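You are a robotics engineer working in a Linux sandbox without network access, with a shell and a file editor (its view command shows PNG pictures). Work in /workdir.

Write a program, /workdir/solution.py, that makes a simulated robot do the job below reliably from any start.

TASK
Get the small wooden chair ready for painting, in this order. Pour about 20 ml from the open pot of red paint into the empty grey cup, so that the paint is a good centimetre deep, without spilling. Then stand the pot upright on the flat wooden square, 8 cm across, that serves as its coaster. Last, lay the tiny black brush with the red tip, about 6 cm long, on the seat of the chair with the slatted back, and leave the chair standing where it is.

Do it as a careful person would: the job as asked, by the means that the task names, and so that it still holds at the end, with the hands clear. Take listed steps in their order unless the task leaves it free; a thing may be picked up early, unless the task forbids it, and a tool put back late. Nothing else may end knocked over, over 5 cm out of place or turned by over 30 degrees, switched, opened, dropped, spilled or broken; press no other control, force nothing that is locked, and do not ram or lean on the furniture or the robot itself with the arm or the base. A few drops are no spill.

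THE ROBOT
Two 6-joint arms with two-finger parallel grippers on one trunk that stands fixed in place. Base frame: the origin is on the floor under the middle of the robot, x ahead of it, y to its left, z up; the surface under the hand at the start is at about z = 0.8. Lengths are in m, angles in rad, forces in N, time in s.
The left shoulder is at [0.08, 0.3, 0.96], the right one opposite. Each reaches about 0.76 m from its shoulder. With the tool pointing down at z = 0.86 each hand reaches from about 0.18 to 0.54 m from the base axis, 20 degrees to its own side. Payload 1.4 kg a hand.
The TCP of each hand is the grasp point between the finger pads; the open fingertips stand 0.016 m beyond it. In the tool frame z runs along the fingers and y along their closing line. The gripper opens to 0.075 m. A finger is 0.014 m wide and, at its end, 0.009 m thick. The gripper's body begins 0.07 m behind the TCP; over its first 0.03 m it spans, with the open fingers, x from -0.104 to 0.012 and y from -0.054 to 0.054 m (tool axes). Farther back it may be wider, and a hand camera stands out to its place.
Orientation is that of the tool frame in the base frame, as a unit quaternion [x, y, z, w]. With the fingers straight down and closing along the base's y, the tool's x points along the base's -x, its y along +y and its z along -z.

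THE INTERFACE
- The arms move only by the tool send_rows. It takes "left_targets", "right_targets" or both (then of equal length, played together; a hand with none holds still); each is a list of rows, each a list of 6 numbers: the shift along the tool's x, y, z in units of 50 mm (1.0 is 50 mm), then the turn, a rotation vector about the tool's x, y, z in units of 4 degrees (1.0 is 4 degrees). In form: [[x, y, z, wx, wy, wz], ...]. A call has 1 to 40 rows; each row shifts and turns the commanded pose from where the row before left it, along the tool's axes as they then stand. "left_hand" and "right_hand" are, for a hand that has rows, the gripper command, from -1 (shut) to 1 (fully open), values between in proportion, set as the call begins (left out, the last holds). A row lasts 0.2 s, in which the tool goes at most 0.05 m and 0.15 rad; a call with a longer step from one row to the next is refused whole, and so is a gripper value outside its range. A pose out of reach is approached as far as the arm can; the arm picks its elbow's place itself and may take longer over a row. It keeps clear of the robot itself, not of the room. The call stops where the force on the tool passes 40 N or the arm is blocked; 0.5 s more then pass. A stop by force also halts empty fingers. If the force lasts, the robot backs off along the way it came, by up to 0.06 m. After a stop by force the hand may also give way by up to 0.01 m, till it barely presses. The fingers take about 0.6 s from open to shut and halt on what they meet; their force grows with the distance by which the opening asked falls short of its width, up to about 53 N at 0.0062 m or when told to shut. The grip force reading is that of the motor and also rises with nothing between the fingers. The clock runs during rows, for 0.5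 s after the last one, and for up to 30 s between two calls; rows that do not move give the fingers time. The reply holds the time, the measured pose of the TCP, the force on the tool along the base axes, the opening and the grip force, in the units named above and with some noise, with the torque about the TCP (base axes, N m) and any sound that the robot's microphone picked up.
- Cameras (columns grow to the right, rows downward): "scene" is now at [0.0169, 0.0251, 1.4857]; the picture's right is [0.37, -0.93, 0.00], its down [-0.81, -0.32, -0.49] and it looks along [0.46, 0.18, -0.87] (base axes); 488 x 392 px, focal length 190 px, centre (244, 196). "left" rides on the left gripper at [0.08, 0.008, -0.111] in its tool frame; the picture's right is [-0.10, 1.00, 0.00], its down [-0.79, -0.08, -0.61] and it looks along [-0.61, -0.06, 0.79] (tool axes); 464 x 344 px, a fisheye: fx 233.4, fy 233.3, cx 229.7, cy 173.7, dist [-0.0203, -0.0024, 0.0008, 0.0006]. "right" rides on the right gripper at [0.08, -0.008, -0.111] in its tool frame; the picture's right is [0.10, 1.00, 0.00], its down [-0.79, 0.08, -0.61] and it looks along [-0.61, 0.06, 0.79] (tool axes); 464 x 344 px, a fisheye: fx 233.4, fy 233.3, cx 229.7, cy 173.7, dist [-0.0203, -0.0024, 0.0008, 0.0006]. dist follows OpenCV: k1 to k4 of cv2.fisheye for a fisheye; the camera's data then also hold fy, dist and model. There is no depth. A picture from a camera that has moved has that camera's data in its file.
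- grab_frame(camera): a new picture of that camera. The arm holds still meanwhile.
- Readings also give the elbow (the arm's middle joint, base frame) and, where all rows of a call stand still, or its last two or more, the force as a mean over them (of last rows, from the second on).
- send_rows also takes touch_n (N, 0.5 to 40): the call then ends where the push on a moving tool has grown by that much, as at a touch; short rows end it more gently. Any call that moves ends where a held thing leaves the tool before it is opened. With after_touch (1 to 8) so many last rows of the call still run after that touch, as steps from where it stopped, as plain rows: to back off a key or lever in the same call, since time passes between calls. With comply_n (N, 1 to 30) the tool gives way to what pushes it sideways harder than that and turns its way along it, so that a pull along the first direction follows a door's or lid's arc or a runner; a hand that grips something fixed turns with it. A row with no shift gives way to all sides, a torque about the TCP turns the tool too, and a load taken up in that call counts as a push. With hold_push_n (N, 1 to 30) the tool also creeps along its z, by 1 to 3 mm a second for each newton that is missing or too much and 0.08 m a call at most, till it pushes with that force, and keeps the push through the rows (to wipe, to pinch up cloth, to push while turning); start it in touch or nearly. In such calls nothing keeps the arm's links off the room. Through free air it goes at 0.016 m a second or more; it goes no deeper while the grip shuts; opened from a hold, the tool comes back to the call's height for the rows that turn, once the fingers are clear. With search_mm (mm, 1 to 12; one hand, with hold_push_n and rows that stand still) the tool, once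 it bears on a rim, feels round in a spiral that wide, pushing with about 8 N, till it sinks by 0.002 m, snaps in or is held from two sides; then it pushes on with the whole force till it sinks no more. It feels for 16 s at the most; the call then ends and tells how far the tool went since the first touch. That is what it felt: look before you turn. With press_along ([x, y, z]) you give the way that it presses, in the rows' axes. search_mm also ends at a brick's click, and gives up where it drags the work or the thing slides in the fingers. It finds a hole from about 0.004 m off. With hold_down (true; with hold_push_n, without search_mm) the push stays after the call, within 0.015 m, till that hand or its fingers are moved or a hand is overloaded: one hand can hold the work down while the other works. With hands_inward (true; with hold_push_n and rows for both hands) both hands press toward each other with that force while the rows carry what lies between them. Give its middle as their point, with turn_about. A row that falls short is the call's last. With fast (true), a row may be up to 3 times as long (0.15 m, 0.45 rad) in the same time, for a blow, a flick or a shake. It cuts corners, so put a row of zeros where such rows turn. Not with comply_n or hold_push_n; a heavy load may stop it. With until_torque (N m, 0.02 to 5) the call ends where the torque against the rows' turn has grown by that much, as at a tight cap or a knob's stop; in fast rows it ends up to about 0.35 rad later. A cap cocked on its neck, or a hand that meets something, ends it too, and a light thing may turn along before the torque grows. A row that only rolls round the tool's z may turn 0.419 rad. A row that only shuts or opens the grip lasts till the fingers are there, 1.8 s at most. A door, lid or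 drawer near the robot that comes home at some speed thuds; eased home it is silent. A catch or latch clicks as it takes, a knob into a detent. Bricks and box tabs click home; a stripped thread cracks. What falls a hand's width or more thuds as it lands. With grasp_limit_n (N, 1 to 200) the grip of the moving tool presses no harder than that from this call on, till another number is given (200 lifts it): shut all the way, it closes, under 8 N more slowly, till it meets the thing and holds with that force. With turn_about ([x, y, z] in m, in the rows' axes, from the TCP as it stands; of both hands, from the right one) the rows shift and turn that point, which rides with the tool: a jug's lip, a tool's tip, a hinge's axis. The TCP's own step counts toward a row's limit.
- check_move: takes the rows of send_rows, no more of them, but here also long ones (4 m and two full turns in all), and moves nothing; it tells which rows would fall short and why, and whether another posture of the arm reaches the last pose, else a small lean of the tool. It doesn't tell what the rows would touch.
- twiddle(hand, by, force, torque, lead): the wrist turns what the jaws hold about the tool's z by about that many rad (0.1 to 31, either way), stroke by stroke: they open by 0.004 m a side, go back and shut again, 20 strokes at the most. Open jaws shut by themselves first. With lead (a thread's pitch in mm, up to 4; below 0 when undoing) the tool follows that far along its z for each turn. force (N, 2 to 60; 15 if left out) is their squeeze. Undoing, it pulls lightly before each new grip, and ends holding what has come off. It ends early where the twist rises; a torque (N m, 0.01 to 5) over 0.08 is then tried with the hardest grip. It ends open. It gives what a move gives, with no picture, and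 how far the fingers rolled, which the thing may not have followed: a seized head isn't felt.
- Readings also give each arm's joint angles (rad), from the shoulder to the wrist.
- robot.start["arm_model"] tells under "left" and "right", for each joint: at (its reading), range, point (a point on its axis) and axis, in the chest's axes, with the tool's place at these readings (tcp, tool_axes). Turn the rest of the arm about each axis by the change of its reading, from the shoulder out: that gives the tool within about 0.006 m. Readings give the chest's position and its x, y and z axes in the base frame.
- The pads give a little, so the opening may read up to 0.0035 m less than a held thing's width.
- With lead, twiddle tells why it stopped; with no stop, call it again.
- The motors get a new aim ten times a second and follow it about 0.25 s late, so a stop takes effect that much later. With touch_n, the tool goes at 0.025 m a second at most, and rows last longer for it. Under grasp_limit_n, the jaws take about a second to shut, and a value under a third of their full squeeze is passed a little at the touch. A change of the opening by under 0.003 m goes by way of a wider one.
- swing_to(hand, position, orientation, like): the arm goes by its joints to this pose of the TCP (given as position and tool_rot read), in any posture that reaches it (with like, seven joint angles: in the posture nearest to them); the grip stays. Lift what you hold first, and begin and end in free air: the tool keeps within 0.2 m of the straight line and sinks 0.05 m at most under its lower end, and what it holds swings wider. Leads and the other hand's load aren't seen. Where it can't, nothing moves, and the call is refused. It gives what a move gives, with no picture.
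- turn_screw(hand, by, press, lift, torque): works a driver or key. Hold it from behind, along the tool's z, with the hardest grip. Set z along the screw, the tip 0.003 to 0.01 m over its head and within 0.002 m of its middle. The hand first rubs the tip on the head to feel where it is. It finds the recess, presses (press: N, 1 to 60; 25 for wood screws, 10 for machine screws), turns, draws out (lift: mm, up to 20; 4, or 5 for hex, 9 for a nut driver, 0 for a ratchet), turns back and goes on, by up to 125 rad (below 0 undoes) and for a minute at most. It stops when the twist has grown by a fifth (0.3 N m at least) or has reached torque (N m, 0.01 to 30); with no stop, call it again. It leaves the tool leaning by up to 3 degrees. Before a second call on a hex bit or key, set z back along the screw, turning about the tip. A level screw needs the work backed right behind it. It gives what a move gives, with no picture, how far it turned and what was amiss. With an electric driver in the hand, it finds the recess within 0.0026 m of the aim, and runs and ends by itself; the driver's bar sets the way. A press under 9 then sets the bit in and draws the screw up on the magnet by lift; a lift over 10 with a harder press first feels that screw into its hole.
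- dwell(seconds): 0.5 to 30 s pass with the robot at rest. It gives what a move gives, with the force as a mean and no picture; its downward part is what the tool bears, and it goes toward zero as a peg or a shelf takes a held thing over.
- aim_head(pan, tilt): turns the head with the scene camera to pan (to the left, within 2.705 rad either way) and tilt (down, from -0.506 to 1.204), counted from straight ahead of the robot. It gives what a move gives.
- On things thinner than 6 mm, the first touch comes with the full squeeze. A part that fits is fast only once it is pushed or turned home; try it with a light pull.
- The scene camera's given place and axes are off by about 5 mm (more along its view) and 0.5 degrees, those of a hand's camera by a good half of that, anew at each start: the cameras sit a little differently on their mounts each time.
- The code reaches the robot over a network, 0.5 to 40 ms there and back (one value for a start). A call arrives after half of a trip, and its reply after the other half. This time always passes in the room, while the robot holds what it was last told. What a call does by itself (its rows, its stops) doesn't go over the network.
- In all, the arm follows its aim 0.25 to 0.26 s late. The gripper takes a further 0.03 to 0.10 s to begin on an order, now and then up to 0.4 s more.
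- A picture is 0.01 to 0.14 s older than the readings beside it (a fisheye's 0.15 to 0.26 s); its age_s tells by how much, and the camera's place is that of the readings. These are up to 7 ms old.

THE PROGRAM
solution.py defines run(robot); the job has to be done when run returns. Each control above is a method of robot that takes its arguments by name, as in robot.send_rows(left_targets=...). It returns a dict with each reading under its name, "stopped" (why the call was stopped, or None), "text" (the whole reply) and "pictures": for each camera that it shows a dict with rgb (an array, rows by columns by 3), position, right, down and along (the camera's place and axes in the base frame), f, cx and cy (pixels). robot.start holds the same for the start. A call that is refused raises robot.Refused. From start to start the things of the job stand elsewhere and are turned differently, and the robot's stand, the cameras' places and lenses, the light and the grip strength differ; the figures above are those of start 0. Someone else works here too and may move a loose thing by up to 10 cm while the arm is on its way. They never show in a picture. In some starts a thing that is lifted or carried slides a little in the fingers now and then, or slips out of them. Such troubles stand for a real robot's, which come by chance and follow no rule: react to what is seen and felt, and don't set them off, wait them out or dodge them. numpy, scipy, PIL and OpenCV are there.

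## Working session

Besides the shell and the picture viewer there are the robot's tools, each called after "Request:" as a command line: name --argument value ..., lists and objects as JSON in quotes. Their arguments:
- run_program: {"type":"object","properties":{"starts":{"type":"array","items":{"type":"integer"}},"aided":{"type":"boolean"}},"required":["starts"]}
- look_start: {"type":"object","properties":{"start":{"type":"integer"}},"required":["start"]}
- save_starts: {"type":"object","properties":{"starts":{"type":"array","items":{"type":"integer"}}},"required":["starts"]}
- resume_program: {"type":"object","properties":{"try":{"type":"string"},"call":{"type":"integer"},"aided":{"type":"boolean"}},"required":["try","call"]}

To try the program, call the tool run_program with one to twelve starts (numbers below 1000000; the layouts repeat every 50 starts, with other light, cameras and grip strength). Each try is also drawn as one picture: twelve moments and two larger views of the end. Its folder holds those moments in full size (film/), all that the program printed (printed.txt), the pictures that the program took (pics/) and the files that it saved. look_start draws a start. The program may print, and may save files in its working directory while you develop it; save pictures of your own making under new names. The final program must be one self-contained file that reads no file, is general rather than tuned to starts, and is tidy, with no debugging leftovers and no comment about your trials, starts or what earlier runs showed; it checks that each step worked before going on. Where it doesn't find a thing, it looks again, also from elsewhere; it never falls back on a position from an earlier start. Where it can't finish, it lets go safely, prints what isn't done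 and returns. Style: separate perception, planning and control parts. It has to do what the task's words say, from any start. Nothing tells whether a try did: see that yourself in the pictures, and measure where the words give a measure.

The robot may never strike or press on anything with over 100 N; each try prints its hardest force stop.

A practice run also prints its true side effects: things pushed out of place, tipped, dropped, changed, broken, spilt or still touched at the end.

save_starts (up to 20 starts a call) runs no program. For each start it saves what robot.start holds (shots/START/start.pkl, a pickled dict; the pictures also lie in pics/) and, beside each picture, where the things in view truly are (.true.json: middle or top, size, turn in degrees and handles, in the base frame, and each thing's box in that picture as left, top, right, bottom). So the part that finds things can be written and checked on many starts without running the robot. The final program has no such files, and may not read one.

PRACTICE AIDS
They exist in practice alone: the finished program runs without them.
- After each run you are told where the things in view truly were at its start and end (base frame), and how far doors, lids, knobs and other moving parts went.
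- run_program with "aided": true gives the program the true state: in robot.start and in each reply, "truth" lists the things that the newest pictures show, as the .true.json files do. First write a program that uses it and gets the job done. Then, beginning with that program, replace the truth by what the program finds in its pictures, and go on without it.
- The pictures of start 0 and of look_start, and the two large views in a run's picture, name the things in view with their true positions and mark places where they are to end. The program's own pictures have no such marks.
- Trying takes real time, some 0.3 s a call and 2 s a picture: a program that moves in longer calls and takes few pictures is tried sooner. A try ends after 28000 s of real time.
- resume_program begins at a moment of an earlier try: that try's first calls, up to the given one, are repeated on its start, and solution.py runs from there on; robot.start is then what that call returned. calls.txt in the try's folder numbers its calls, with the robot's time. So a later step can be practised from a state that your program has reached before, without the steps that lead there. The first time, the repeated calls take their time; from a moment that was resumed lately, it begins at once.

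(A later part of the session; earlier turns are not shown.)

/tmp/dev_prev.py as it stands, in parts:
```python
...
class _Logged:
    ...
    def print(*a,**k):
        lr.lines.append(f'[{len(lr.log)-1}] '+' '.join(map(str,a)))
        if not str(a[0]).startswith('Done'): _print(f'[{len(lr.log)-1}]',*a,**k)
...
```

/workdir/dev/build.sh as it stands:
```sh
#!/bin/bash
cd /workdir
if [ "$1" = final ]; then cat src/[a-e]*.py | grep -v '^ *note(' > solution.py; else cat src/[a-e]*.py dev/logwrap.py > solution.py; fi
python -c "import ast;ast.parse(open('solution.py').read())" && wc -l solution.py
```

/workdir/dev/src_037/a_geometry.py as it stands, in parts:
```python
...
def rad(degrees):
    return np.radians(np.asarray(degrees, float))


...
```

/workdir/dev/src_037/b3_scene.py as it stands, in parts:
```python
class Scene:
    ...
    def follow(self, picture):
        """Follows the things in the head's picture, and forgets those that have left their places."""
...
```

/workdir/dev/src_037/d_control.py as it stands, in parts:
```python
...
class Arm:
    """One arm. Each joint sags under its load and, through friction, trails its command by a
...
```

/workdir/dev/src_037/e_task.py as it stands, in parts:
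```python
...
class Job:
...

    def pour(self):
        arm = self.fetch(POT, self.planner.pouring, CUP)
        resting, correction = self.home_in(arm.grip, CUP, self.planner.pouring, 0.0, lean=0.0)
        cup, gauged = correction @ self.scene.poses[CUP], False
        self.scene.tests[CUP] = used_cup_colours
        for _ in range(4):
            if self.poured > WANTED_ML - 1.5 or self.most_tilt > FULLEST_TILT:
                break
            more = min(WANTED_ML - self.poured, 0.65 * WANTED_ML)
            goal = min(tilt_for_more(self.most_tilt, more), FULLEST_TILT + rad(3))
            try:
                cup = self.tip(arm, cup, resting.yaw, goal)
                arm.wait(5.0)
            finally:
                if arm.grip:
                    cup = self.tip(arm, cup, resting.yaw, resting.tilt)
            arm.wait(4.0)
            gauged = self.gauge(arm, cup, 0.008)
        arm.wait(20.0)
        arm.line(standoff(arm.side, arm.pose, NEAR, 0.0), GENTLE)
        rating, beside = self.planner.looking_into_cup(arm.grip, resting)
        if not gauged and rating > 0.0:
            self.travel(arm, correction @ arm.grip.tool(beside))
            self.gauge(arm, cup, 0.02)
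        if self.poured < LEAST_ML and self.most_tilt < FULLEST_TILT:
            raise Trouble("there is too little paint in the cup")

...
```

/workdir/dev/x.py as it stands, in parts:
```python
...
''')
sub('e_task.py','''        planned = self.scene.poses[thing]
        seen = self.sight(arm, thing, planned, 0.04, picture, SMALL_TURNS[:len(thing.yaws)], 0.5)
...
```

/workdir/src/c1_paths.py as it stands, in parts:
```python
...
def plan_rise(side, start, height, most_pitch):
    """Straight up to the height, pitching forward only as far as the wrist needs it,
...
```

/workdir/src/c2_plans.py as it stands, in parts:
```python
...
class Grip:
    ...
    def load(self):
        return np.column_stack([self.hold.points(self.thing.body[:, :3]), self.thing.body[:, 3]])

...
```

```bash
cd /workdir && cat > /tmp/t.py <<'E'
from dev.lib import *
import pickle
class Rb:
    start=pickle.load(open('shots/0/start.pkl','rb')) if __import__('os').path.exists('shots/0/start.pkl') else None
    def send_rows(s,**k): print('rows',{a:np.shape(b) for a,b in k.items()}); return dict(s.start,stopped=None,text='')
def note(*a): pass
a=Arm(Rb(),'left')
import dev.lib; dev.lib.note=note
a.follow(np.zeros((0,6)))
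print(plan_rise('left',a.pose,1.03,rad(50)).round(2))
E
python - <<'E'
exec(open('/tmp/t.py').read())
E
```

```text
rows {'left_targets': (4, 6)}
[[-0.    0.47  1.38  1.05 -0.    0.  ]
 [-0.    0.46  1.36  1.09 -0.    0.  ]
 [-0.    0.45  1.33  1.13 -0.    0.  ]
 [-0.    0.44  1.3   1.17 -0.    0.  ]
 [-0.    0.43  1.26  1.21 -0.    0.  ]
 [-0.    0.43  1.23  1.24 -0.    0.  ]
 [-0.    0.43  1.19  1.28 -0.    0.  ]
 [-0.    0.43  1.15  1.32 -0.    0.  ]
 [-0.    0.43  1.11  1.36 -0.    0.  ]
 [-0.    0.43  1.07  1.41 -0.    0.  ]
 [-0.    0.43  1.02  1.45 -0.    0.  ]
 [-0.    0.42  1.    1.47 -0.    0.  ]
 [-0.    0.39  0.99  1.47 -0.    0.  ]
 [-0.    0.36  0.98  1.47 -0.    0.  ]
 [-0.    0.34  0.98  1.47 -0.    0.  ]]
```

Request:
run_program --starts '[339,345,301,304,330,311,314,303,312,322,309,389]'

```text
start 339: the program ran to its end; ended at 429 s after 190 calls; force stops 0; side effects: none; picture: runs/038_start339/film.png
truly, at the start (base frame, m): pot of red paint middle [0.62, -0.204, 0.823], turned 179.0 degrees; paint mixing cup middle [0.496, -0.053, 0.823], turned -63.0 degrees; seat blank middle [0.674, -0.359, 0.804], turned -157.0 degrees; stubby brush middle [0.657, -0.045, 0.802], turned -155.0 degrees; small wooden chair middle [0.486, 0.232, 0.885], turned -139.0 degrees
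truly, at the end (base frame, m): pot of red paint middle [0.677, -0.358, 0.832], turned 146.0 degrees; paint mixing cup middle [0.496, -0.053, 0.823], turned -63.0 degrees; seat blank middle [0.675, -0.359, 0.804], turned -158.0 degrees; stubby brush middle [0.496, 0.219, 0.873], turned -159.0 degrees; small wooden chair middle [0.491, 0.233, 0.885], turned -139.0 degrees
truly, parts that move: teach arm hand turns from 0 (shut) to 110 (open) degrees: 0 at the start, 0 to 0 on the way, 0 at the end; teach arm fore link turns from 0 (shut) to 100 (open) degrees: 0 at the start, 0 to 0 on the way, 0 at the end; teach arm upper link turns from 0 (shut) to 60 (open) degrees: -0 at the start, -0 to -0 on the way, -0 at the end; teach arm swivel turns from 0 (shut) to -45 (open) degrees: -0 at the start, -0 to -0 on the way, -0 at the end

start 345: the program ran to its end; ended at 517 s after 198 calls; force stops 0; side effects: none; picture: runs/038_start345/film.png
truly, at the start (base frame, m): pot of red paint middle [0.623, 0.045, 0.823], turned -10.0 degrees; paint mixing cup middle [0.459, 0.004, 0.823], turned -175.0 degrees; seat blank middle [0.551, -0.182, 0.804], turned 31.0 degrees; stubby brush middle [0.576, 0.25, 0.802], turned 84.0 degrees; small wooden chair middle [0.565, 0.407, 0.885], turned -75.0 degrees; rinsing glass middle [0.715, 0.355, 0.846], turned 180.0 degrees; lid of the green paint middle [0.72, 0.245, 0.845], turned 180.0 degrees; pot of green paint middle [0.72, 0.245, 0.823], turned 180.0 degrees; lid of the red paint middle [0.75, 0.15, 0.806], turned -180.0 degrees; model table middle [0.76, 0.475, 0.85], turned 172.0 degrees; lid of the blue paint middle [0.8, 0.245, 0.845], turned 180.0 degrees; pot of blue paint middle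 [0.8, 0.245, 0.823], turned 180.0 degrees
truly, at the end (base frame, m): pot of red paint middle [0.553, -0.183, 0.832], turned 167.0 degrees; paint mixing cup middle [0.459, 0.004, 0.823], turned -175.0 degrees; seat blank middle [0.551, -0.182, 0.804], turned 31.0 degrees; stubby brush middle [0.589, 0.422, 0.873], turned -54.0 degrees; small wooden chair middle [0.565, 0.407, 0.885], turned -75.0 degrees
truly, parts that move: teach arm hand turns from 0 (shut) to 110 (open) degrees: 0 at the start, 0 to 0 on the way, 0 at the end; teach arm fore link turns from 0 (shut) to 100 (open) degrees: 0 at the start, 0 to 0 on the way, 0 at the end; teach arm upper link turns from 0 (shut) to 60 (open) degrees: -0 at the start, -0 to -0 on the way, -0 at the end
[96] Trying again: there is no way to bring the pot to the coaster.

start 301: the program ran to its end; ended at 471 s after 195 calls; force stops 0; side effects: none; picture: runs/038_start301/film.png
truly, at the start (base frame, m): pot of red paint middle [0.571, -0.218, 0.823], turned -3.0 degrees; paint mixing cup middle [0.466, 0.088, 0.823], turned -106.0 degrees; seat blank middle [0.636, -0.124, 0.804], turned 45.0 degrees; stubby brush middle [0.61, 0.081, 0.802], turned 15.0 degrees; small wooden chair middle [0.579, 0.17, 0.885], turned 34.0 degrees; rinsing glass middle [0.715, 0.305, 0.846], turned 180.0 degrees; lid of the green paint middle [0.72, 0.195, 0.845], turned 180.0 degrees; pot of green paint middle [0.72, 0.195, 0.823], turned 180.0 degrees; model table middle [0.76, 0.425, 0.85], turned 172.0 degrees; lid of the red paint middle [0.75, 0.1, 0.806], turned -180.0 degrees; lid of the blue paint middle [0.8, 0.195, 0.845], turned 180.0 degrees; pot of blue paint middle [0.8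, 0.195, 0.823], turned 180.0 degrees
truly, at the end (base frame, m): pot of red paint middle [0.642, -0.122, 0.832], turned -9.0 degrees; paint mixing cup middle [0.466, 0.088, 0.823], turned -106.0 degrees; seat blank middle [0.637, -0.124, 0.804], turned 45.0 degrees; stubby brush middle [0.568, 0.185, 0.873], turned 14.0 degrees; small wooden chair middle [0.579, 0.17, 0.885], turned 34.0 degrees
truly, parts that move: teach arm fore link turns from 0 (shut) to 100 (open) degrees: 0 at the start, 0 to 0 on the way, 0 at the end; teach arm upper link turns from 0 (shut) to 60 (open) degrees: -0 at the start, -0 to -0 on the way, -0 at the end; teach arm swivel turns from 0 (shut) to -45 (open) degrees: -0 at the start, -0 to -0 on the way, -0 at the end; teach arm hand turns from 0 (shut) to 110 (open) degrees: 0 at the start, 0 to 0 on the way, 0 at the end

start 304: the program ran to its end; ended at 419 s after 157 calls; force stops 0; side effects: none; picture: runs/038_start304/film.png
truly, at the start (base frame, m): pot of red paint middle [0.533, -0.147, 0.823], turned -164.0 degrees; paint mixing cup middle [0.443, 0.012, 0.823], turned 1.0 degrees; seat blank middle [0.687, -0.023, 0.804], turned -39.0 degrees; stubby brush middle [0.475, 0.167, 0.802], turned -126.0 degrees; small wooden chair middle [0.565, 0.254, 0.885], turned -73.0 degrees; rinsing glass middle [0.665, 0.355, 0.846], turned 180.0 degrees; lid of the green paint middle [0.67, 0.245, 0.845], turned 180.0 degrees; pot of green paint middle [0.67, 0.245, 0.823], turned 180.0 degrees; lid of the red paint middle [0.7, 0.15, 0.806], turned -180.0 degrees; model table middle [0.71, 0.475, 0.85], turned 172.0 degrees; lid of the blue paint middle [0.75, 0.245, 0.845], turned 180.0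 degrees; pot of blue paint middle [0.75, 0.245, 0.823], turned 180.0 degrees
truly, at the end (base frame, m): pot of red paint middle [0.685, -0.017, 0.832], turned 101.0 degrees; paint mixing cup middle [0.443, 0.012, 0.823], turned 1.0 degrees; seat blank middle [0.688, -0.022, 0.804], turned -40.0 degrees; stubby brush middle [0.583, 0.264, 0.873], turned 129.0 degrees; small wooden chair middle [0.569, 0.254, 0.885], turned -71.0 degrees
truly, parts that move: teach arm fore link turns from 0 (shut) to 100 (open) degrees: 0 at the start, 0 to 0 on the way, 0 at the end; teach arm hand turns from 0 (shut) to 110 (open) degrees: 0 at the start, 0 to 0 on the way, 0 at the end; teach arm upper link turns from 0 (shut) to 60 (open) degrees: -0 at the start, -0 to -0 on the way, -0 at the end; teach arm swivel turns from 0 (shut) to -45 (open) degrees: -0 at the start, -0 to -0 on the way, -0 at the end

start 330: the program ran to its end; ended at 307 s after 117 calls; force stops 0; side effects: none; picture: runs/038_start330/film.png
truly, at the start (base frame, m): pot of red paint middle [0.504, -0.085, 0.823], turned -158.0 degrees; paint mixing cup middle [0.581, 0.004, 0.823], turned -125.0 degrees; seat blank middle [0.59, -0.268, 0.804], turned 73.0 degrees; stubby brush middle [0.369, 0.166, 0.802], turned -97.0 degrees; small wooden chair middle [0.557, 0.35, 0.885], turned -103.0 degrees; rinsing glass middle [0.665, 0.355, 0.846], turned 180.0 degrees; lid of the green paint middle [0.67, 0.245, 0.845], turned 180.0 degrees; pot of green paint middle [0.67, 0.245, 0.823], turned 180.0 degrees; lid of the red paint middle [0.7, 0.15, 0.806], turned -180.0 degrees; model table middle [0.71, 0.475, 0.85], turned 172.0 degrees; lid of the blue paint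 middle [0.75, 0.245, 0.845], turned 180.0 degrees; pot of blue paint middle [0.75, 0.245, 0.823], turned 180.0 degrees; red art brush middle [0.825, 0.315, 0.805], turned 3.0 degrees
truly, at the end (base frame, m): pot of red paint middle [0.589, -0.269, 0.832], turned 180.0 degrees; paint mixing cup middle [0.581, 0.004, 0.823], turned -125.0 degrees; seat blank middle [0.59, -0.268, 0.804], turned 73.0 degrees; stubby brush middle [0.58, 0.345, 0.873], turned 108.0 degrees; small wooden chair middle [0.555, 0.35, 0.885], turned -103.0 degrees
truly, parts that move: teach arm fore link turns from 0 (shut) to 100 (open) degrees: 0 at the start, 0 to 0 on the way, 0 at the end; teach arm hand turns from 0 (shut) to 110 (open) degrees: 0 at the start, 0 to 0 on the way, 0 at the end; teach arm upper link turns from 0 (shut) to 60 (open) degrees: -0 at the start, -0 to -0 on the way, -0 at the end; teach arm swivel turns from 0 (shut) to -45 (open) degrees: -0 at the start, -0 to -0 on the way, -0 at the end

start 311: the program ran to its end; ended at 320 s after 124 calls; force stops 0; side effects: none; picture: runs/038_start311/film.png
truly, at the start (base frame, m): pot of red paint middle [0.51, -0.076, 0.823], turned 52.0 degrees; paint mixing cup middle [0.44, 0.015, 0.823], turned -53.0 degrees; seat blank middle [0.49, -0.223, 0.804], turned 129.0 degrees; small wooden chair middle [0.448, 0.338, 0.885], turned 119.0 degrees; rinsing glass middle [0.665, 0.305, 0.846], turned 180.0 degrees; lid of the green paint middle [0.67, 0.195, 0.845], turned 180.0 degrees; pot of green paint middle [0.67, 0.195, 0.823], turned 180.0 degrees; model table middle [0.71, 0.425, 0.85], turned 172.0 degrees; lid of the red paint middle [0.7, 0.1, 0.806], turned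 -180.0 degrees
truly, at the end (base frame, m): pot of red paint middle [0.486, -0.227, 0.832], turned -132.0 degrees; paint mixing cup middle [0.44, 0.015, 0.823], turned -53.0 degrees; seat blank middle [0.49, -0.223, 0.804], turned 129.0 degrees; stubby brush middle [0.432, 0.329, 0.873], turned 87.0 degrees; small wooden chair middle [0.448, 0.338, 0.885], turned 119.0 degrees
truly, parts that move: teach arm hand turns from 0 (shut) to 110 (open) degrees: 0 at the start, 0 to 0 on the way, 0 at the end; teach arm fore link turns from 0 (shut) to 100 (open) degrees: 0 at the start, 0 to 0 on the way, 0 at the end

start 314: the program ran to its end; ended at 463 s after 188 calls; force stops 0; side effects: none; picture: runs/038_start314/film.png
truly, at the start (base frame, m): pot of red paint middle [0.495, -0.119, 0.823], turned 135.0 degrees; paint mixing cup middle [0.639, 0.091, 0.823], turned 57.0 degrees; seat blank middle [0.686, -0.279, 0.804], turned 140.0 degrees; stubby brush middle [0.518, 0.136, 0.802], turned 106.0 degrees; small wooden chair middle [0.629, 0.213, 0.885], turned 10.0 degrees; rinsing glass middle [0.715, 0.355, 0.846], turned 180.0 degrees; lid of the green paint middle [0.72, 0.245, 0.845], turned 180.0 degrees; pot of green paint middle [0.72, 0.245, 0.823], turned 180.0 degrees; lid of the red paint middle [0.75, 0.15, 0.806], turned -180.0 degrees; model table middle [0.76, 0.475, 0.85], turned 172.0 degrees; lid of the blue paint middle [0.8, 0.245, 0.845], turned 180.0 degrees; pot of blue paint middle [0.8, 0.245, 0.823], turned 180.0 degrees
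truly, at the end (base frame, m): pot of red paint middle [0.68, -0.275, 0.832], turned 126.0 degrees; paint mixing cup middle [0.639, 0.091, 0.823], turned 57.0 degrees; seat blank middle [0.688, -0.279, 0.804], turned 139.0 degrees; stubby brush middle [0.628, 0.232, 0.873], turned 159.0 degrees; small wooden chair middle [0.632, 0.213, 0.885], turned 10.0 degrees
truly, parts that move: teach arm fore link turns from 0 (shut) to 100 (open) degrees: 0 at the start, 0 to 0 on the way, 0 at the end; teach arm upper link turns from 0 (shut) to 60 (open) degrees: -0 at the start, -0 to -0 on the way, -0 at the end; teach arm swivel turns from 0 (shut) to -45 (open) degrees: -0 at the start, -0 to -0 on the way, -0 at the end; teach arm hand turns from 0 (shut) to 110 (open) degrees: 0 at the start, 0 to 0 on the way, 0 at the end; turntable plate turns from 0 (shut) to 90 (open) degrees: 0 at the start, 0 to 0 on the way, 0 at the end

start 303: the program ran to its end; ended at 486 s after 193 calls; force stops 0; side effects: none; picture: runs/038_start303/film.png
truly, at the start (base frame, m): pot of red paint middle [0.633, 0.085, 0.823], turned 52.0 degrees; paint mixing cup middle [0.45, 0.106, 0.823], turned 30.0 degrees; seat blank middle [0.597, -0.171, 0.804], turned -36.0 degrees; stubby brush middle [0.436, 0.247, 0.802], turned -180.0 degrees; small wooden chair middle [0.611, 0.241, 0.885], turned -160.0 degrees; lid of the green paint middle [0.72, 0.295, 0.845], turned 180.0 degrees; pot of green paint middle [0.72, 0.295, 0.823], turned 180.0 degrees; rinsing glass middle [0.715, 0.405, 0.846], turned 180.0 degrees; lid of the red paint middle [0.75, 0.2, 0.806], turned -180.0 degrees; lid of the blue paint middle [0.8, 0.295, 0.845], turned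 180.0 degrees; pot of blue paint middle [0.8, 0.295, 0.823], turned 180.0 degrees; model table middle [0.76, 0.525, 0.85], turned 172.0 degrees
truly, at the end (base frame, m): pot of red paint middle [0.595, -0.169, 0.832], turned 41.0 degrees; paint mixing cup middle [0.45, 0.106, 0.823], turned 30.0 degrees; seat blank middle [0.598, -0.171, 0.804], turned -36.0 degrees; stubby brush middle [0.612, 0.221, 0.873], turned -171.0 degrees; small wooden chair middle [0.611, 0.241, 0.885], turned -160.0 degrees
truly, parts that move: teach arm fore link turns from 0 (shut) to 100 (open) degrees: 0 at the start, 0 to 0 on the way, 0 at the end; teach arm hand turns from 0 (shut) to 110 (open) degrees: 0 at the start, 0 to 0 on the way, 0 at the end; teach arm upper link turns from 0 (shut) to 60 (open) degrees: -0 at the start, -0 to -0 on the way, -0 at the end

start 312: the program ran to its end; ended at 381 s after 158 calls; force stops 0; side effects: none; picture: runs/038_start312/film.png
truly, at the start (base frame, m): pot of red paint middle [0.633, -0.021, 0.823], turned -120.0 degrees; paint mixing cup middle [0.46, -0.007, 0.823], turned -167.0 degrees; seat blank middle [0.567, -0.256, 0.804], turned -148.0 degrees; stubby brush middle [0.61, 0.112, 0.802], turned 28.0 degrees; small wooden chair middle [0.544, 0.333, 0.885], turned 111.0 degrees; rinsing glass middle [0.715, 0.305, 0.846], turned 180.0 degrees; lid of the green paint middle [0.72, 0.195, 0.845], turned 180.0 degrees; pot of green paint middle [0.72, 0.195, 0.823], turned 180.0 degrees; model table middle [0.76, 0.425, 0.85], turned 172.0 degrees; lid of the red paint middle [0.75, 0.1, 0.806], turned -180.0 degrees; lid of the blue paint middle [0.8, 0.195, 0.845], turned 180.0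 degrees; pot of blue paint middle [0.8, 0.195, 0.823], turned 180.0 degrees
truly, at the end (base frame, m): pot of red paint middle [0.569, -0.251, 0.832], turned -176.0 degrees; paint mixing cup middle [0.46, -0.007, 0.823], turned -167.0 degrees; seat blank middle [0.567, -0.256, 0.804], turned -149.0 degrees; stubby brush middle [0.522, 0.322, 0.873], turned -38.0 degrees; small wooden chair middle [0.544, 0.333, 0.885], turned 111.0 degrees
truly, parts that move: teach arm fore link turns from 0 (shut) to 100 (open) degrees: 0 at the start, 0 to 0 on the way, 0 at the end; teach arm hand turns from 0 (shut) to 110 (open) degrees: 0 at the start, 0 to 0 on the way, 0 at the end

start 322: the program ran to its end; ended at 475 s after 186 calls; force stops 0; side effects: none; picture: runs/038_start322/film.png
truly, at the start (base frame, m): pot of red paint middle [0.454, -0.059, 0.823], turned 43.0 degrees; paint mixing cup middle [0.601, 0.107, 0.823], turned 127.0 degrees; seat blank middle [0.662, -0.238, 0.804], turned 82.0 degrees; stubby brush middle [0.461, 0.041, 0.802], turned -148.0 degrees; small wooden chair middle [0.584, 0.287, 0.885], turned -57.0 degrees; rinsing glass middle [0.715, 0.305, 0.846], turned 180.0 degrees; lid of the green paint middle [0.72, 0.195, 0.845], turned 180.0 degrees; pot of green paint middle [0.72, 0.195, 0.823], turned 180.0 degrees; model table middle [0.76, 0.425, 0.85], turned 172.0 degrees; lid of the red paint middle [0.75, 0.1, 0.806], turned -180.0 degrees; lid of the blue paint middle [0.8, 0.195, 0.845], turned 180.0 degrees; pot of blue paint middle [0.8, 0.195, 0.823], turned 180.0 degrees
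truly, at the end (base frame, m): pot of red paint middle [0.667, -0.238, 0.832], turned 105.0 degrees; paint mixing cup middle [0.601, 0.107, 0.823], turned 127.0 degrees; seat blank middle [0.662, -0.238, 0.804], turned 82.0 degrees; stubby brush middle [0.598, 0.305, 0.873], turned 117.0 degrees; small wooden chair middle [0.584, 0.287, 0.885], turned -57.0 degrees
truly, parts that move: teach arm upper link turns from 0 (shut) to 60 (open) degrees: -0 at the start, -0 to -0 on the way, -0 at the end; teach arm fore link turns from 0 (shut) to 100 (open) degrees: 0 at the start, 0 to 0 on the way, 0 at the end; teach arm hand turns from 0 (shut) to 110 (open) degrees: 0 at the start, 0 to 0 on the way, 0 at the end

start 309: the program ran to its end; ended at 397 s after 154 calls; force stops 0; side effects: none; picture: runs/038_start309/film.png
truly, at the start (base frame, m): pot of red paint middle [0.495, -0.195, 0.823], turned 8.0 degrees; paint mixing cup middle [0.394, 0.037, 0.823], turned 65.0 degrees; seat blank middle [0.636, -0.061, 0.804], turned 171.0 degrees; stubby brush middle [0.577, 0.118, 0.802], turned -135.0 degrees; small wooden chair middle [0.426, 0.195, 0.885], turned -118.0 degrees; rinsing glass middle [0.665, 0.305, 0.846], turned 180.0 degrees; lid of the green paint middle [0.67, 0.195, 0.845], turned 180.0 degrees; pot of green paint middle [0.67, 0.195, 0.823], turned 180.0 degrees; model table middle [0.71, 0.425, 0.85], turned 172.0 degrees; lid of the blue paint middle [0.75, 0.195, 0.845], turned 180.0 degrees; pot of blue paint middle [0.75, 0.195, 0.823], turned 180.0 degrees; lid of the red paint middle [0.7, 0.1, 0.806], turned -180.0 degrees; red art brush middle [0.825, 0.265, 0.805], turned 3.0 degrees; blue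 art brush middle [0.83, 0.305, 0.805], turned -3.0 degrees; beeswax block middle [0.675, 0.64, 0.811], turned -85.0 degrees; model stool middle [0.88, 0.39, 0.837], turned -168.0 degrees
truly, at the end (base frame, m): pot of red paint middle [0.64, -0.058, 0.832], turned 176.0 degrees; paint mixing cup middle [0.394, 0.037, 0.823], turned 65.0 degrees; seat blank middle [0.637, -0.061, 0.804], turned 171.0 degrees; stubby brush middle [0.443, 0.187, 0.873], turned -99.0 degrees; small wooden chair middle [0.426, 0.195, 0.885], turned -118.0 degrees
truly, parts that move: teach arm fore link turns from 0 (shut) to 100 (open) degrees: 0 at the start, 0 to 0 on the way, 0 at the end; teach arm hand turns from 0 (shut) to 110 (open) degrees: 0 at the start, 0 to 0 on the way, 0 at the end; teach arm upper link turns from 0 (shut) to 60 (open) degrees: -0 at the start, -0 to -0 on the way, -0 at the end; teach arm swivel turns from 0 (shut) to -45 (open) degrees: -0 at the start, -0 to -0 on the way, -0 at the end

start 389: the program ran to its end; ended at 417 s after 184 calls; force stops 0; side effects: none; picture: runs/038_start389/film.png
truly, at the start (base frame, m): pot of red paint middle [0.62, -0.204, 0.823], turned 179.0 degrees; paint mixing cup middle [0.496, -0.053, 0.823], turned -63.0 degrees; seat blank middle [0.674, -0.359, 0.804], turned -157.0 degrees; stubby brush middle [0.657, -0.045, 0.802], turned -155.0 degrees; small wooden chair middle [0.486, 0.232, 0.885], turned -139.0 degrees
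truly, at the end (base frame, m): pot of red paint middle [0.676, -0.357, 0.832], turned -168.0 degrees; paint mixing cup middle [0.496, -0.053, 0.823], turned -63.0 degrees; seat blank middle [0.675, -0.359, 0.804], turned -158.0 degrees; stubby brush middle [0.5, 0.217, 0.873], turned -159.0 degrees; small wooden chair middle [0.492, 0.232, 0.885], turned -140.0 degrees
truly, parts that move: teach arm hand turns from 0 (shut) to 110 (open) degrees: 0 at the start, 0 to 0 on the way, 0 at the end; teach arm fore link turns from 0 (shut) to 100 (open) degrees: 0 at the start, 0 to 0 on the way, 0 at the end; teach arm upper link turns from 0 (shut) to 60 (open) degrees: -0 at the start, -0 to -0 on the way, -0 at the end
```

```bash
cd /workdir && python -m dev.sum 038; cat dev/sum.py; grep -h -E "fetch|on seat" runs/038_start339/notes.txt runs/038_start389/notes.txt runs/038_start345/notes.txt; sed -n 1,200p runs/038_start345/notes.txt | grep -n -B12 -A12 "Trying"
```

```text
== 038_start301 [10] pot right p30 l0 stop [0.5,-0.21,0.8] | [38] touch [6.4,0.6,-0.8] | [46] pot right p5 l0 | [78] depth 52.2 12.7 12.7 | [93] depth 59.9 20.7 21.5 | [97] pot right p5 l-0 stop [0.47,-0.09,0.8] | [113] touch [-0.5,-0.,0.9] | [121] pot right p44 l0 | [146] touch [3.5,0.6,0.2] | [153] on coaster [4.2,5.5,8.3] | [163] brush left p44 l7 | [188] touch [3.8,-1.1,4.1] | [195] on seat [11.9,8.2,72.6] | cpu 106
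== 038_start303 [10] pot left p44 l0 stop [0.5,0.36,0.8] | [37] touch [4.9,0.8,3.1] | [45] pot left p5 l0 | [78] depth 52.7 13.2 12.9 | [93] depth 59.9 21.1 22.8 | [97] pot left p3 l-1 stop [0.44,-0.03,0.8] | [112] touch [0.3,-0.2,2.2] | [120] pot right p36 l0 | [147] touch [2.8,0.9,-1.] | [154] on coaster [-0.2,0.9,7.2] | [155] brush left p40 l0 | [186] touch [2.,0.7,4.3] | [193] on seat [10.7,-0.6,68.5] | cpu 108
== 038_start304 [10] pot right p5 l0 | [41] depth 52.4 11.5 8.7 | [58] depth 61.3 20. 17.3 | [62] pot right p5 l-0 stop [0.41,-0.09,0.8] | [78] touch [-0.4,-0.7,-4.3] | [86] pot right p50 l0 | [111] touch [3.,2.,-0.8] | [118] on coaster [-6.1,0.9,8.7] | [119] brush left p40 l0 | [122] sight chair NONE w24.1 | [150] touch [0.,0.4,-1.4] | [157] on seat [9.,0.5,67.7] | cpu 122
== 038_start309 [10] pot right p5 l0 | [26] sight chair NONE w45.2 | [43] depth 52.9 13.2 12.8 | [58] depth 59.7 21.2 23.3 | [62] pot right p1 l1 stop [0.44,-0.06,0.8] | [78] touch [-0.5,0.5,-2.2] | [86] pot right p44 l0 | [110] touch [4.2,0.8,2.4] | [117] on coaster [2.4,2.4,10.] | [118] brush left p20 l0 | [147] touch [0.1,1.4,5.2] | [154] on seat [11.2,0.5,73.4] | cpu 92
== 038_start311 [10] pot right p5 l0 | [43] depth 52.7 13.4 13.8 | [58] depth 59.7 21.6 24.5 | [62] pot right p1 l-1 | [77] touch [-0.2,-0.6,3.1] | [84] on coaster [-8.6,0.9,11.9] | [85] brush left p10 l0 | [117] touch [-0.9,1.,-2.3] | [124] on seat [10.9,-0.,70.6] | cpu 66
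== 038_start312 [10] pot right p44 l0 stop [0.5,-0.15,0.8] | [35] touch [3.2,1.9,8.1] | [43] pot right p5 l0 | [46] sight cup NONE w74.6 | [76] depth 52.4 12.8 12.5 | [91] depth 59.7 20.7 21.8 | [95] pot right p5 l-0 | [112] touch [1.6,0.2,-0.2] | [119] on coaster [3.1,1.5,7.5] | [120] brush left p30 l0 | [151] touch [1.3,0.1,2.7] | [158] on seat [14.,5.,68.9] | cpu 68
== 038_start314 [10] pot right p25 l0 stop [0.44,0.,0.8] | [38] touch [0.8,1.,1.9] | [46] pot left p15 l0 | [77] depth 52.6 13.1 13. | [92] depth 60.1 20.5 20.5 | [96] pot left p14 l-0 stop [0.44,0.12,0.8] | [109] touch [1.8,-1.,4.5] | [117] pot right p44 l0 | [143] touch [3.4,0.5,-1.6] | [150] on coaster [0.4,1.6,6.1] | [151] brush left p40 l0 | [154] sight chair NONE w24.0 | [181] touch [2.6,-0.5,-2.5] | [188] on seat [13.9,2.6,69.2] | cpu 114
== 038_start322 [10] pot left p30 l0 stop [0.44,0.15,0.8] | [34] touch [1.6,-2.3,8.1] | [42] pot left p5 l0 | [73] depth 52.7 12.8 12.1 | [88] depth 60.1 20.7 21.2 | [92] pot left p5 l0 stop [0.44,-0.03,0.8] | [105] touch [0.5,0.4,7.6] | [113] pot right p44 l0 | [139] touch [3.9,0.3,1.5] | [146] on coaster [0.8,-4.1,9.8] | [147] brush left p40 l0 | [167] sight cup NONE w3.6 | [179] touch [2.2,-1.,-0.5] | [186] on seat [12.5,-0.4,66.6] | cpu 117
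== 038_start330 [10] pot right p15 l0 | [41] depth 52.5 12.8 12.3 | [56] depth 59.8 20.8 22.1 | [60] pot right p15 l-0 | [74] touch [2.2,-0.3,-4.5] | [81] on coaster [0.8,-0.2,6.2] | [82] brush left p20 l0 | [110] touch [0.8,0.5,3.] | [117] on seat [17.,1.6,67.7] | cpu 69
== 038_start339 [10] pot right p36 l0 stop [0.5,-0.21,0.8] | [36] touch [3.1,0.2,7.1] | [44] pot right p5 l0 | [47] sight cup NONE w75.0 | [76] depth 53. 12.6 10.9 | [93] depth 60.5 19.8 17.9 | [97] pot right p5 l-1 stop [0.5,-0.33,0.8] | [114] touch [2.,0.1,-2.7] | [122] pot right p44 l0 | [148] touch [4.3,-0.1,0.1] | [155] on coaster [2.7,3.1,8.6] | [156] brush right p44 l0 | [183] touch [1.8,2.2,8.7] | [190] on seat [5.9,-7.9,73.2] | cpu 70
== 038_start345 [10] pot left p44 l0 stop [0.47,0.12,0.8] | [33] touch [5.8,-1.5,12.3] | [41] pot left p5 l0 | [74] depth 53.7 14.3 14.4 | [89] depth 59.8 20. 19.7 | [96] Trying again: there is no way to bring the pot to the coaster. | [98] pot left p5 l-0 stop [0.47,0.15,0.8] | [116] touch [1.3,-0.6,0.9] | [124] pot right p44 l0 | [149] touch [2.,0.6,0.5] | [156] on coaster [0.4,-1.7,9.4] | [157] brush left p20 l0 | [191] touch [2.6,0.7,0.4] | [198] on seat [19.1,9.8,73.] | cpu 122
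== 038_start389 [10] pot right p36 l0 stop [0.5,-0.21,0.8] | [34] touch [3.,-0.,11.9] | [42] pot right p5 l0 | [45] sight cup NONE w74.9 | [74] depth 52.5 14.5 17.2 | [89] depth 58. 18.7 19.1 | [93] pot right p5 l0 stop [0.5,-0.3,0.8] | [107] touch [3.,0.,2.3] | [115] pot right p44 l0 | [142] touch [4.2,0.5,-2.4] | [149] on coaster [5.6,-2.9,6.8] | [150] brush right p44 l0 | [177] touch [0.8,3.,5.3] | [184] on seat [9.1,-3.5,72.5] | cpu 75
from dev.view import *
import re
def summary(name):
    R=Run(name); T=open(f'runs/{name}/notes.txt').read().split('\n')
    keep=[l for l in T if re.search(r'FAKE|NONE|fetch|touch|depth|on coaster|on seat|Trying|Not done|cpu',l)]
    print('==',name,' | '.join(re.sub(r' +',' ',l).replace('fetch ','').replace('pitch ','p').replace('lean ','l').replace(' stop None','') for l in keep))
if __name__=='__main__':
    for d in sorted(glob.glob(f'runs/{sys.argv[1]}*'),key=lambda x:int(x.split('start')[1])): summary(d[5:])
[10] fetch pot right pitch 36 lean 0 stop [0.5,-0.21,0.8]
[44] fetch pot right pitch 5 lean 0 stop None
[97] fetch pot right pitch 5 lean -1 stop [0.5,-0.33,0.8]
[122] fetch pot right pitch 44 lean 0 stop None
[156] fetch brush right pitch 44 lean 0 stop None
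[190] on seat [5.9,-7.9,73.2]
[10] fetch pot right pitch 36 lean 0 stop [0.5,-0.21,0.8]
[42] fetch pot right pitch 5 lean 0 stop None
[93] fetch pot right pitch 5 lean 0 stop [0.5,-0.3,0.8]
[115] fetch pot right pitch 44 lean 0 stop None
[150] fetch brush right pitch 44 lean 0 stop None
[184] on seat [9.1,-3.5,72.5]
[10] fetch pot left pitch 44 lean 0 stop [0.47,0.12,0.8]
[41] fetch pot left pitch 5 lean 0 stop None
[98] fetch pot left pitch 5 lean -0 stop [0.47,0.15,0.8]
[124] fetch pot right pitch 44 lean 0 stop None
[157] fetch brush left pitch 20 lean 0 stop None
[198] on seat [19.1,9.8,73.]
71-[82] tilt [53.,53.9]
72-[84] hold pot 0.37 vis 0.90 d[0.2,0.1,0.] r[-0.3,-0.2,0.] w46.3
73-[84] tilt [59.6,59.8]
74-[87] hold pot 0.55 vis 0.92 d[-0.6,0.4,0.5] r[-0.1,-0.1,0.] w46.3
75-[87] sight cup 0.57 vis 1.00 d[1.1,-6.6,-10.6] r[-2.8,-1.2,0.] w46.3
76-[87] tilt [25.,23.8]
77-[89] sight cup 0.57 vis 1.00 d[0.6,-2.6,-5.] r[-2.,-0.2,-0.] w46.3
78-[89] depth 59.8 20. 19.7
79-[91] Done: pouring the paint.
80-[92] scene cup[466.,5.,-25.] coaster[557.,-183.,31.] brush[584.,247.,83.] chair[579.,405.,17.]
81-[93] scene cup[466.,5.,-25.] coaster[557.,-183.,31.] brush[584.,247.,83.] chair[579.,405.,17.]
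82-[94] travel 45. 4. 123.1 75.2 75.2
83:[96] Trying again: there is no way to bring the pot to the coaster.
84-[97] scene cup[466.,5.,-25.] coaster[557.,-183.,31.] brush[584.,247.,83.] chair[579.,405.,17.]
85-[98] scene cup[466.,5.,-25.] coaster[557.,-183.,31.] brush[584.,247.,83.] chair[579.,405.,17.]
86-[98] fetch pot left pitch 5 lean -0 stop [0.47,0.15,0.8]
87-[98] travel 45. 4. 85.1 65.5 65.5
88-[116] touch [1.3,-0.6,0.9]
89-[117] eased [1.3,-0.6,1.4]
90-[120] sight pot 0.57 vis 1.00 d[0.7,0.8,-0.6] r[-1.2,-0.1,-0.] w74.8
91-[122] travel 45. 4. 130. 70.8 89.1
92-[124] scene cup[466.,5.,-25.] coaster[557.,-183.,31.] brush[584.,247.,83.] chair[579.,405.,17.] pot[478.,144.,-96.]
93-[124] fetch pot right pitch 44 lean 0 stop None
94-[125] plan 1.
95-[125] travel 45. 4. 102.8 75.4 75.9
```

```bash
cd /workdir && python - <<'E'
from dev.ed import sub,between
sub('e_task.py','''    def pour(self):
''','''    def pour(self):
        """Pours in portions and gauges each. The pot stays over the cup till its wall has dripped off."""
''')
E
dev/build.sh final && python dev/unused.py; awk 'length>120' solution.py; grep -n -i -E "note\(|debug|trial|start [0-9]|run [0-9]|TODO|open\(|pickle|truth" solution.py; grep -n "print(" solution.py; python -m pyflakes solution.py 2>&1 | head; rm -rf dev/src_039; cp -r src dev/src_039; cp solution.py dev/final_039.py; md5sum solution.py
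```

```text
2102 solution.py
unused def run
2089:                print(f"Trying again: {trouble}.")
2099:        print(f"Done: {steps.pop(0)[1]}.")
2102:        print("Not done: " + "; ".join(name for _, name in steps) + ".")
python3.13: No module named pyflakes
ee43c7501397fdd10c1606f91cf20d55  solution.py
```

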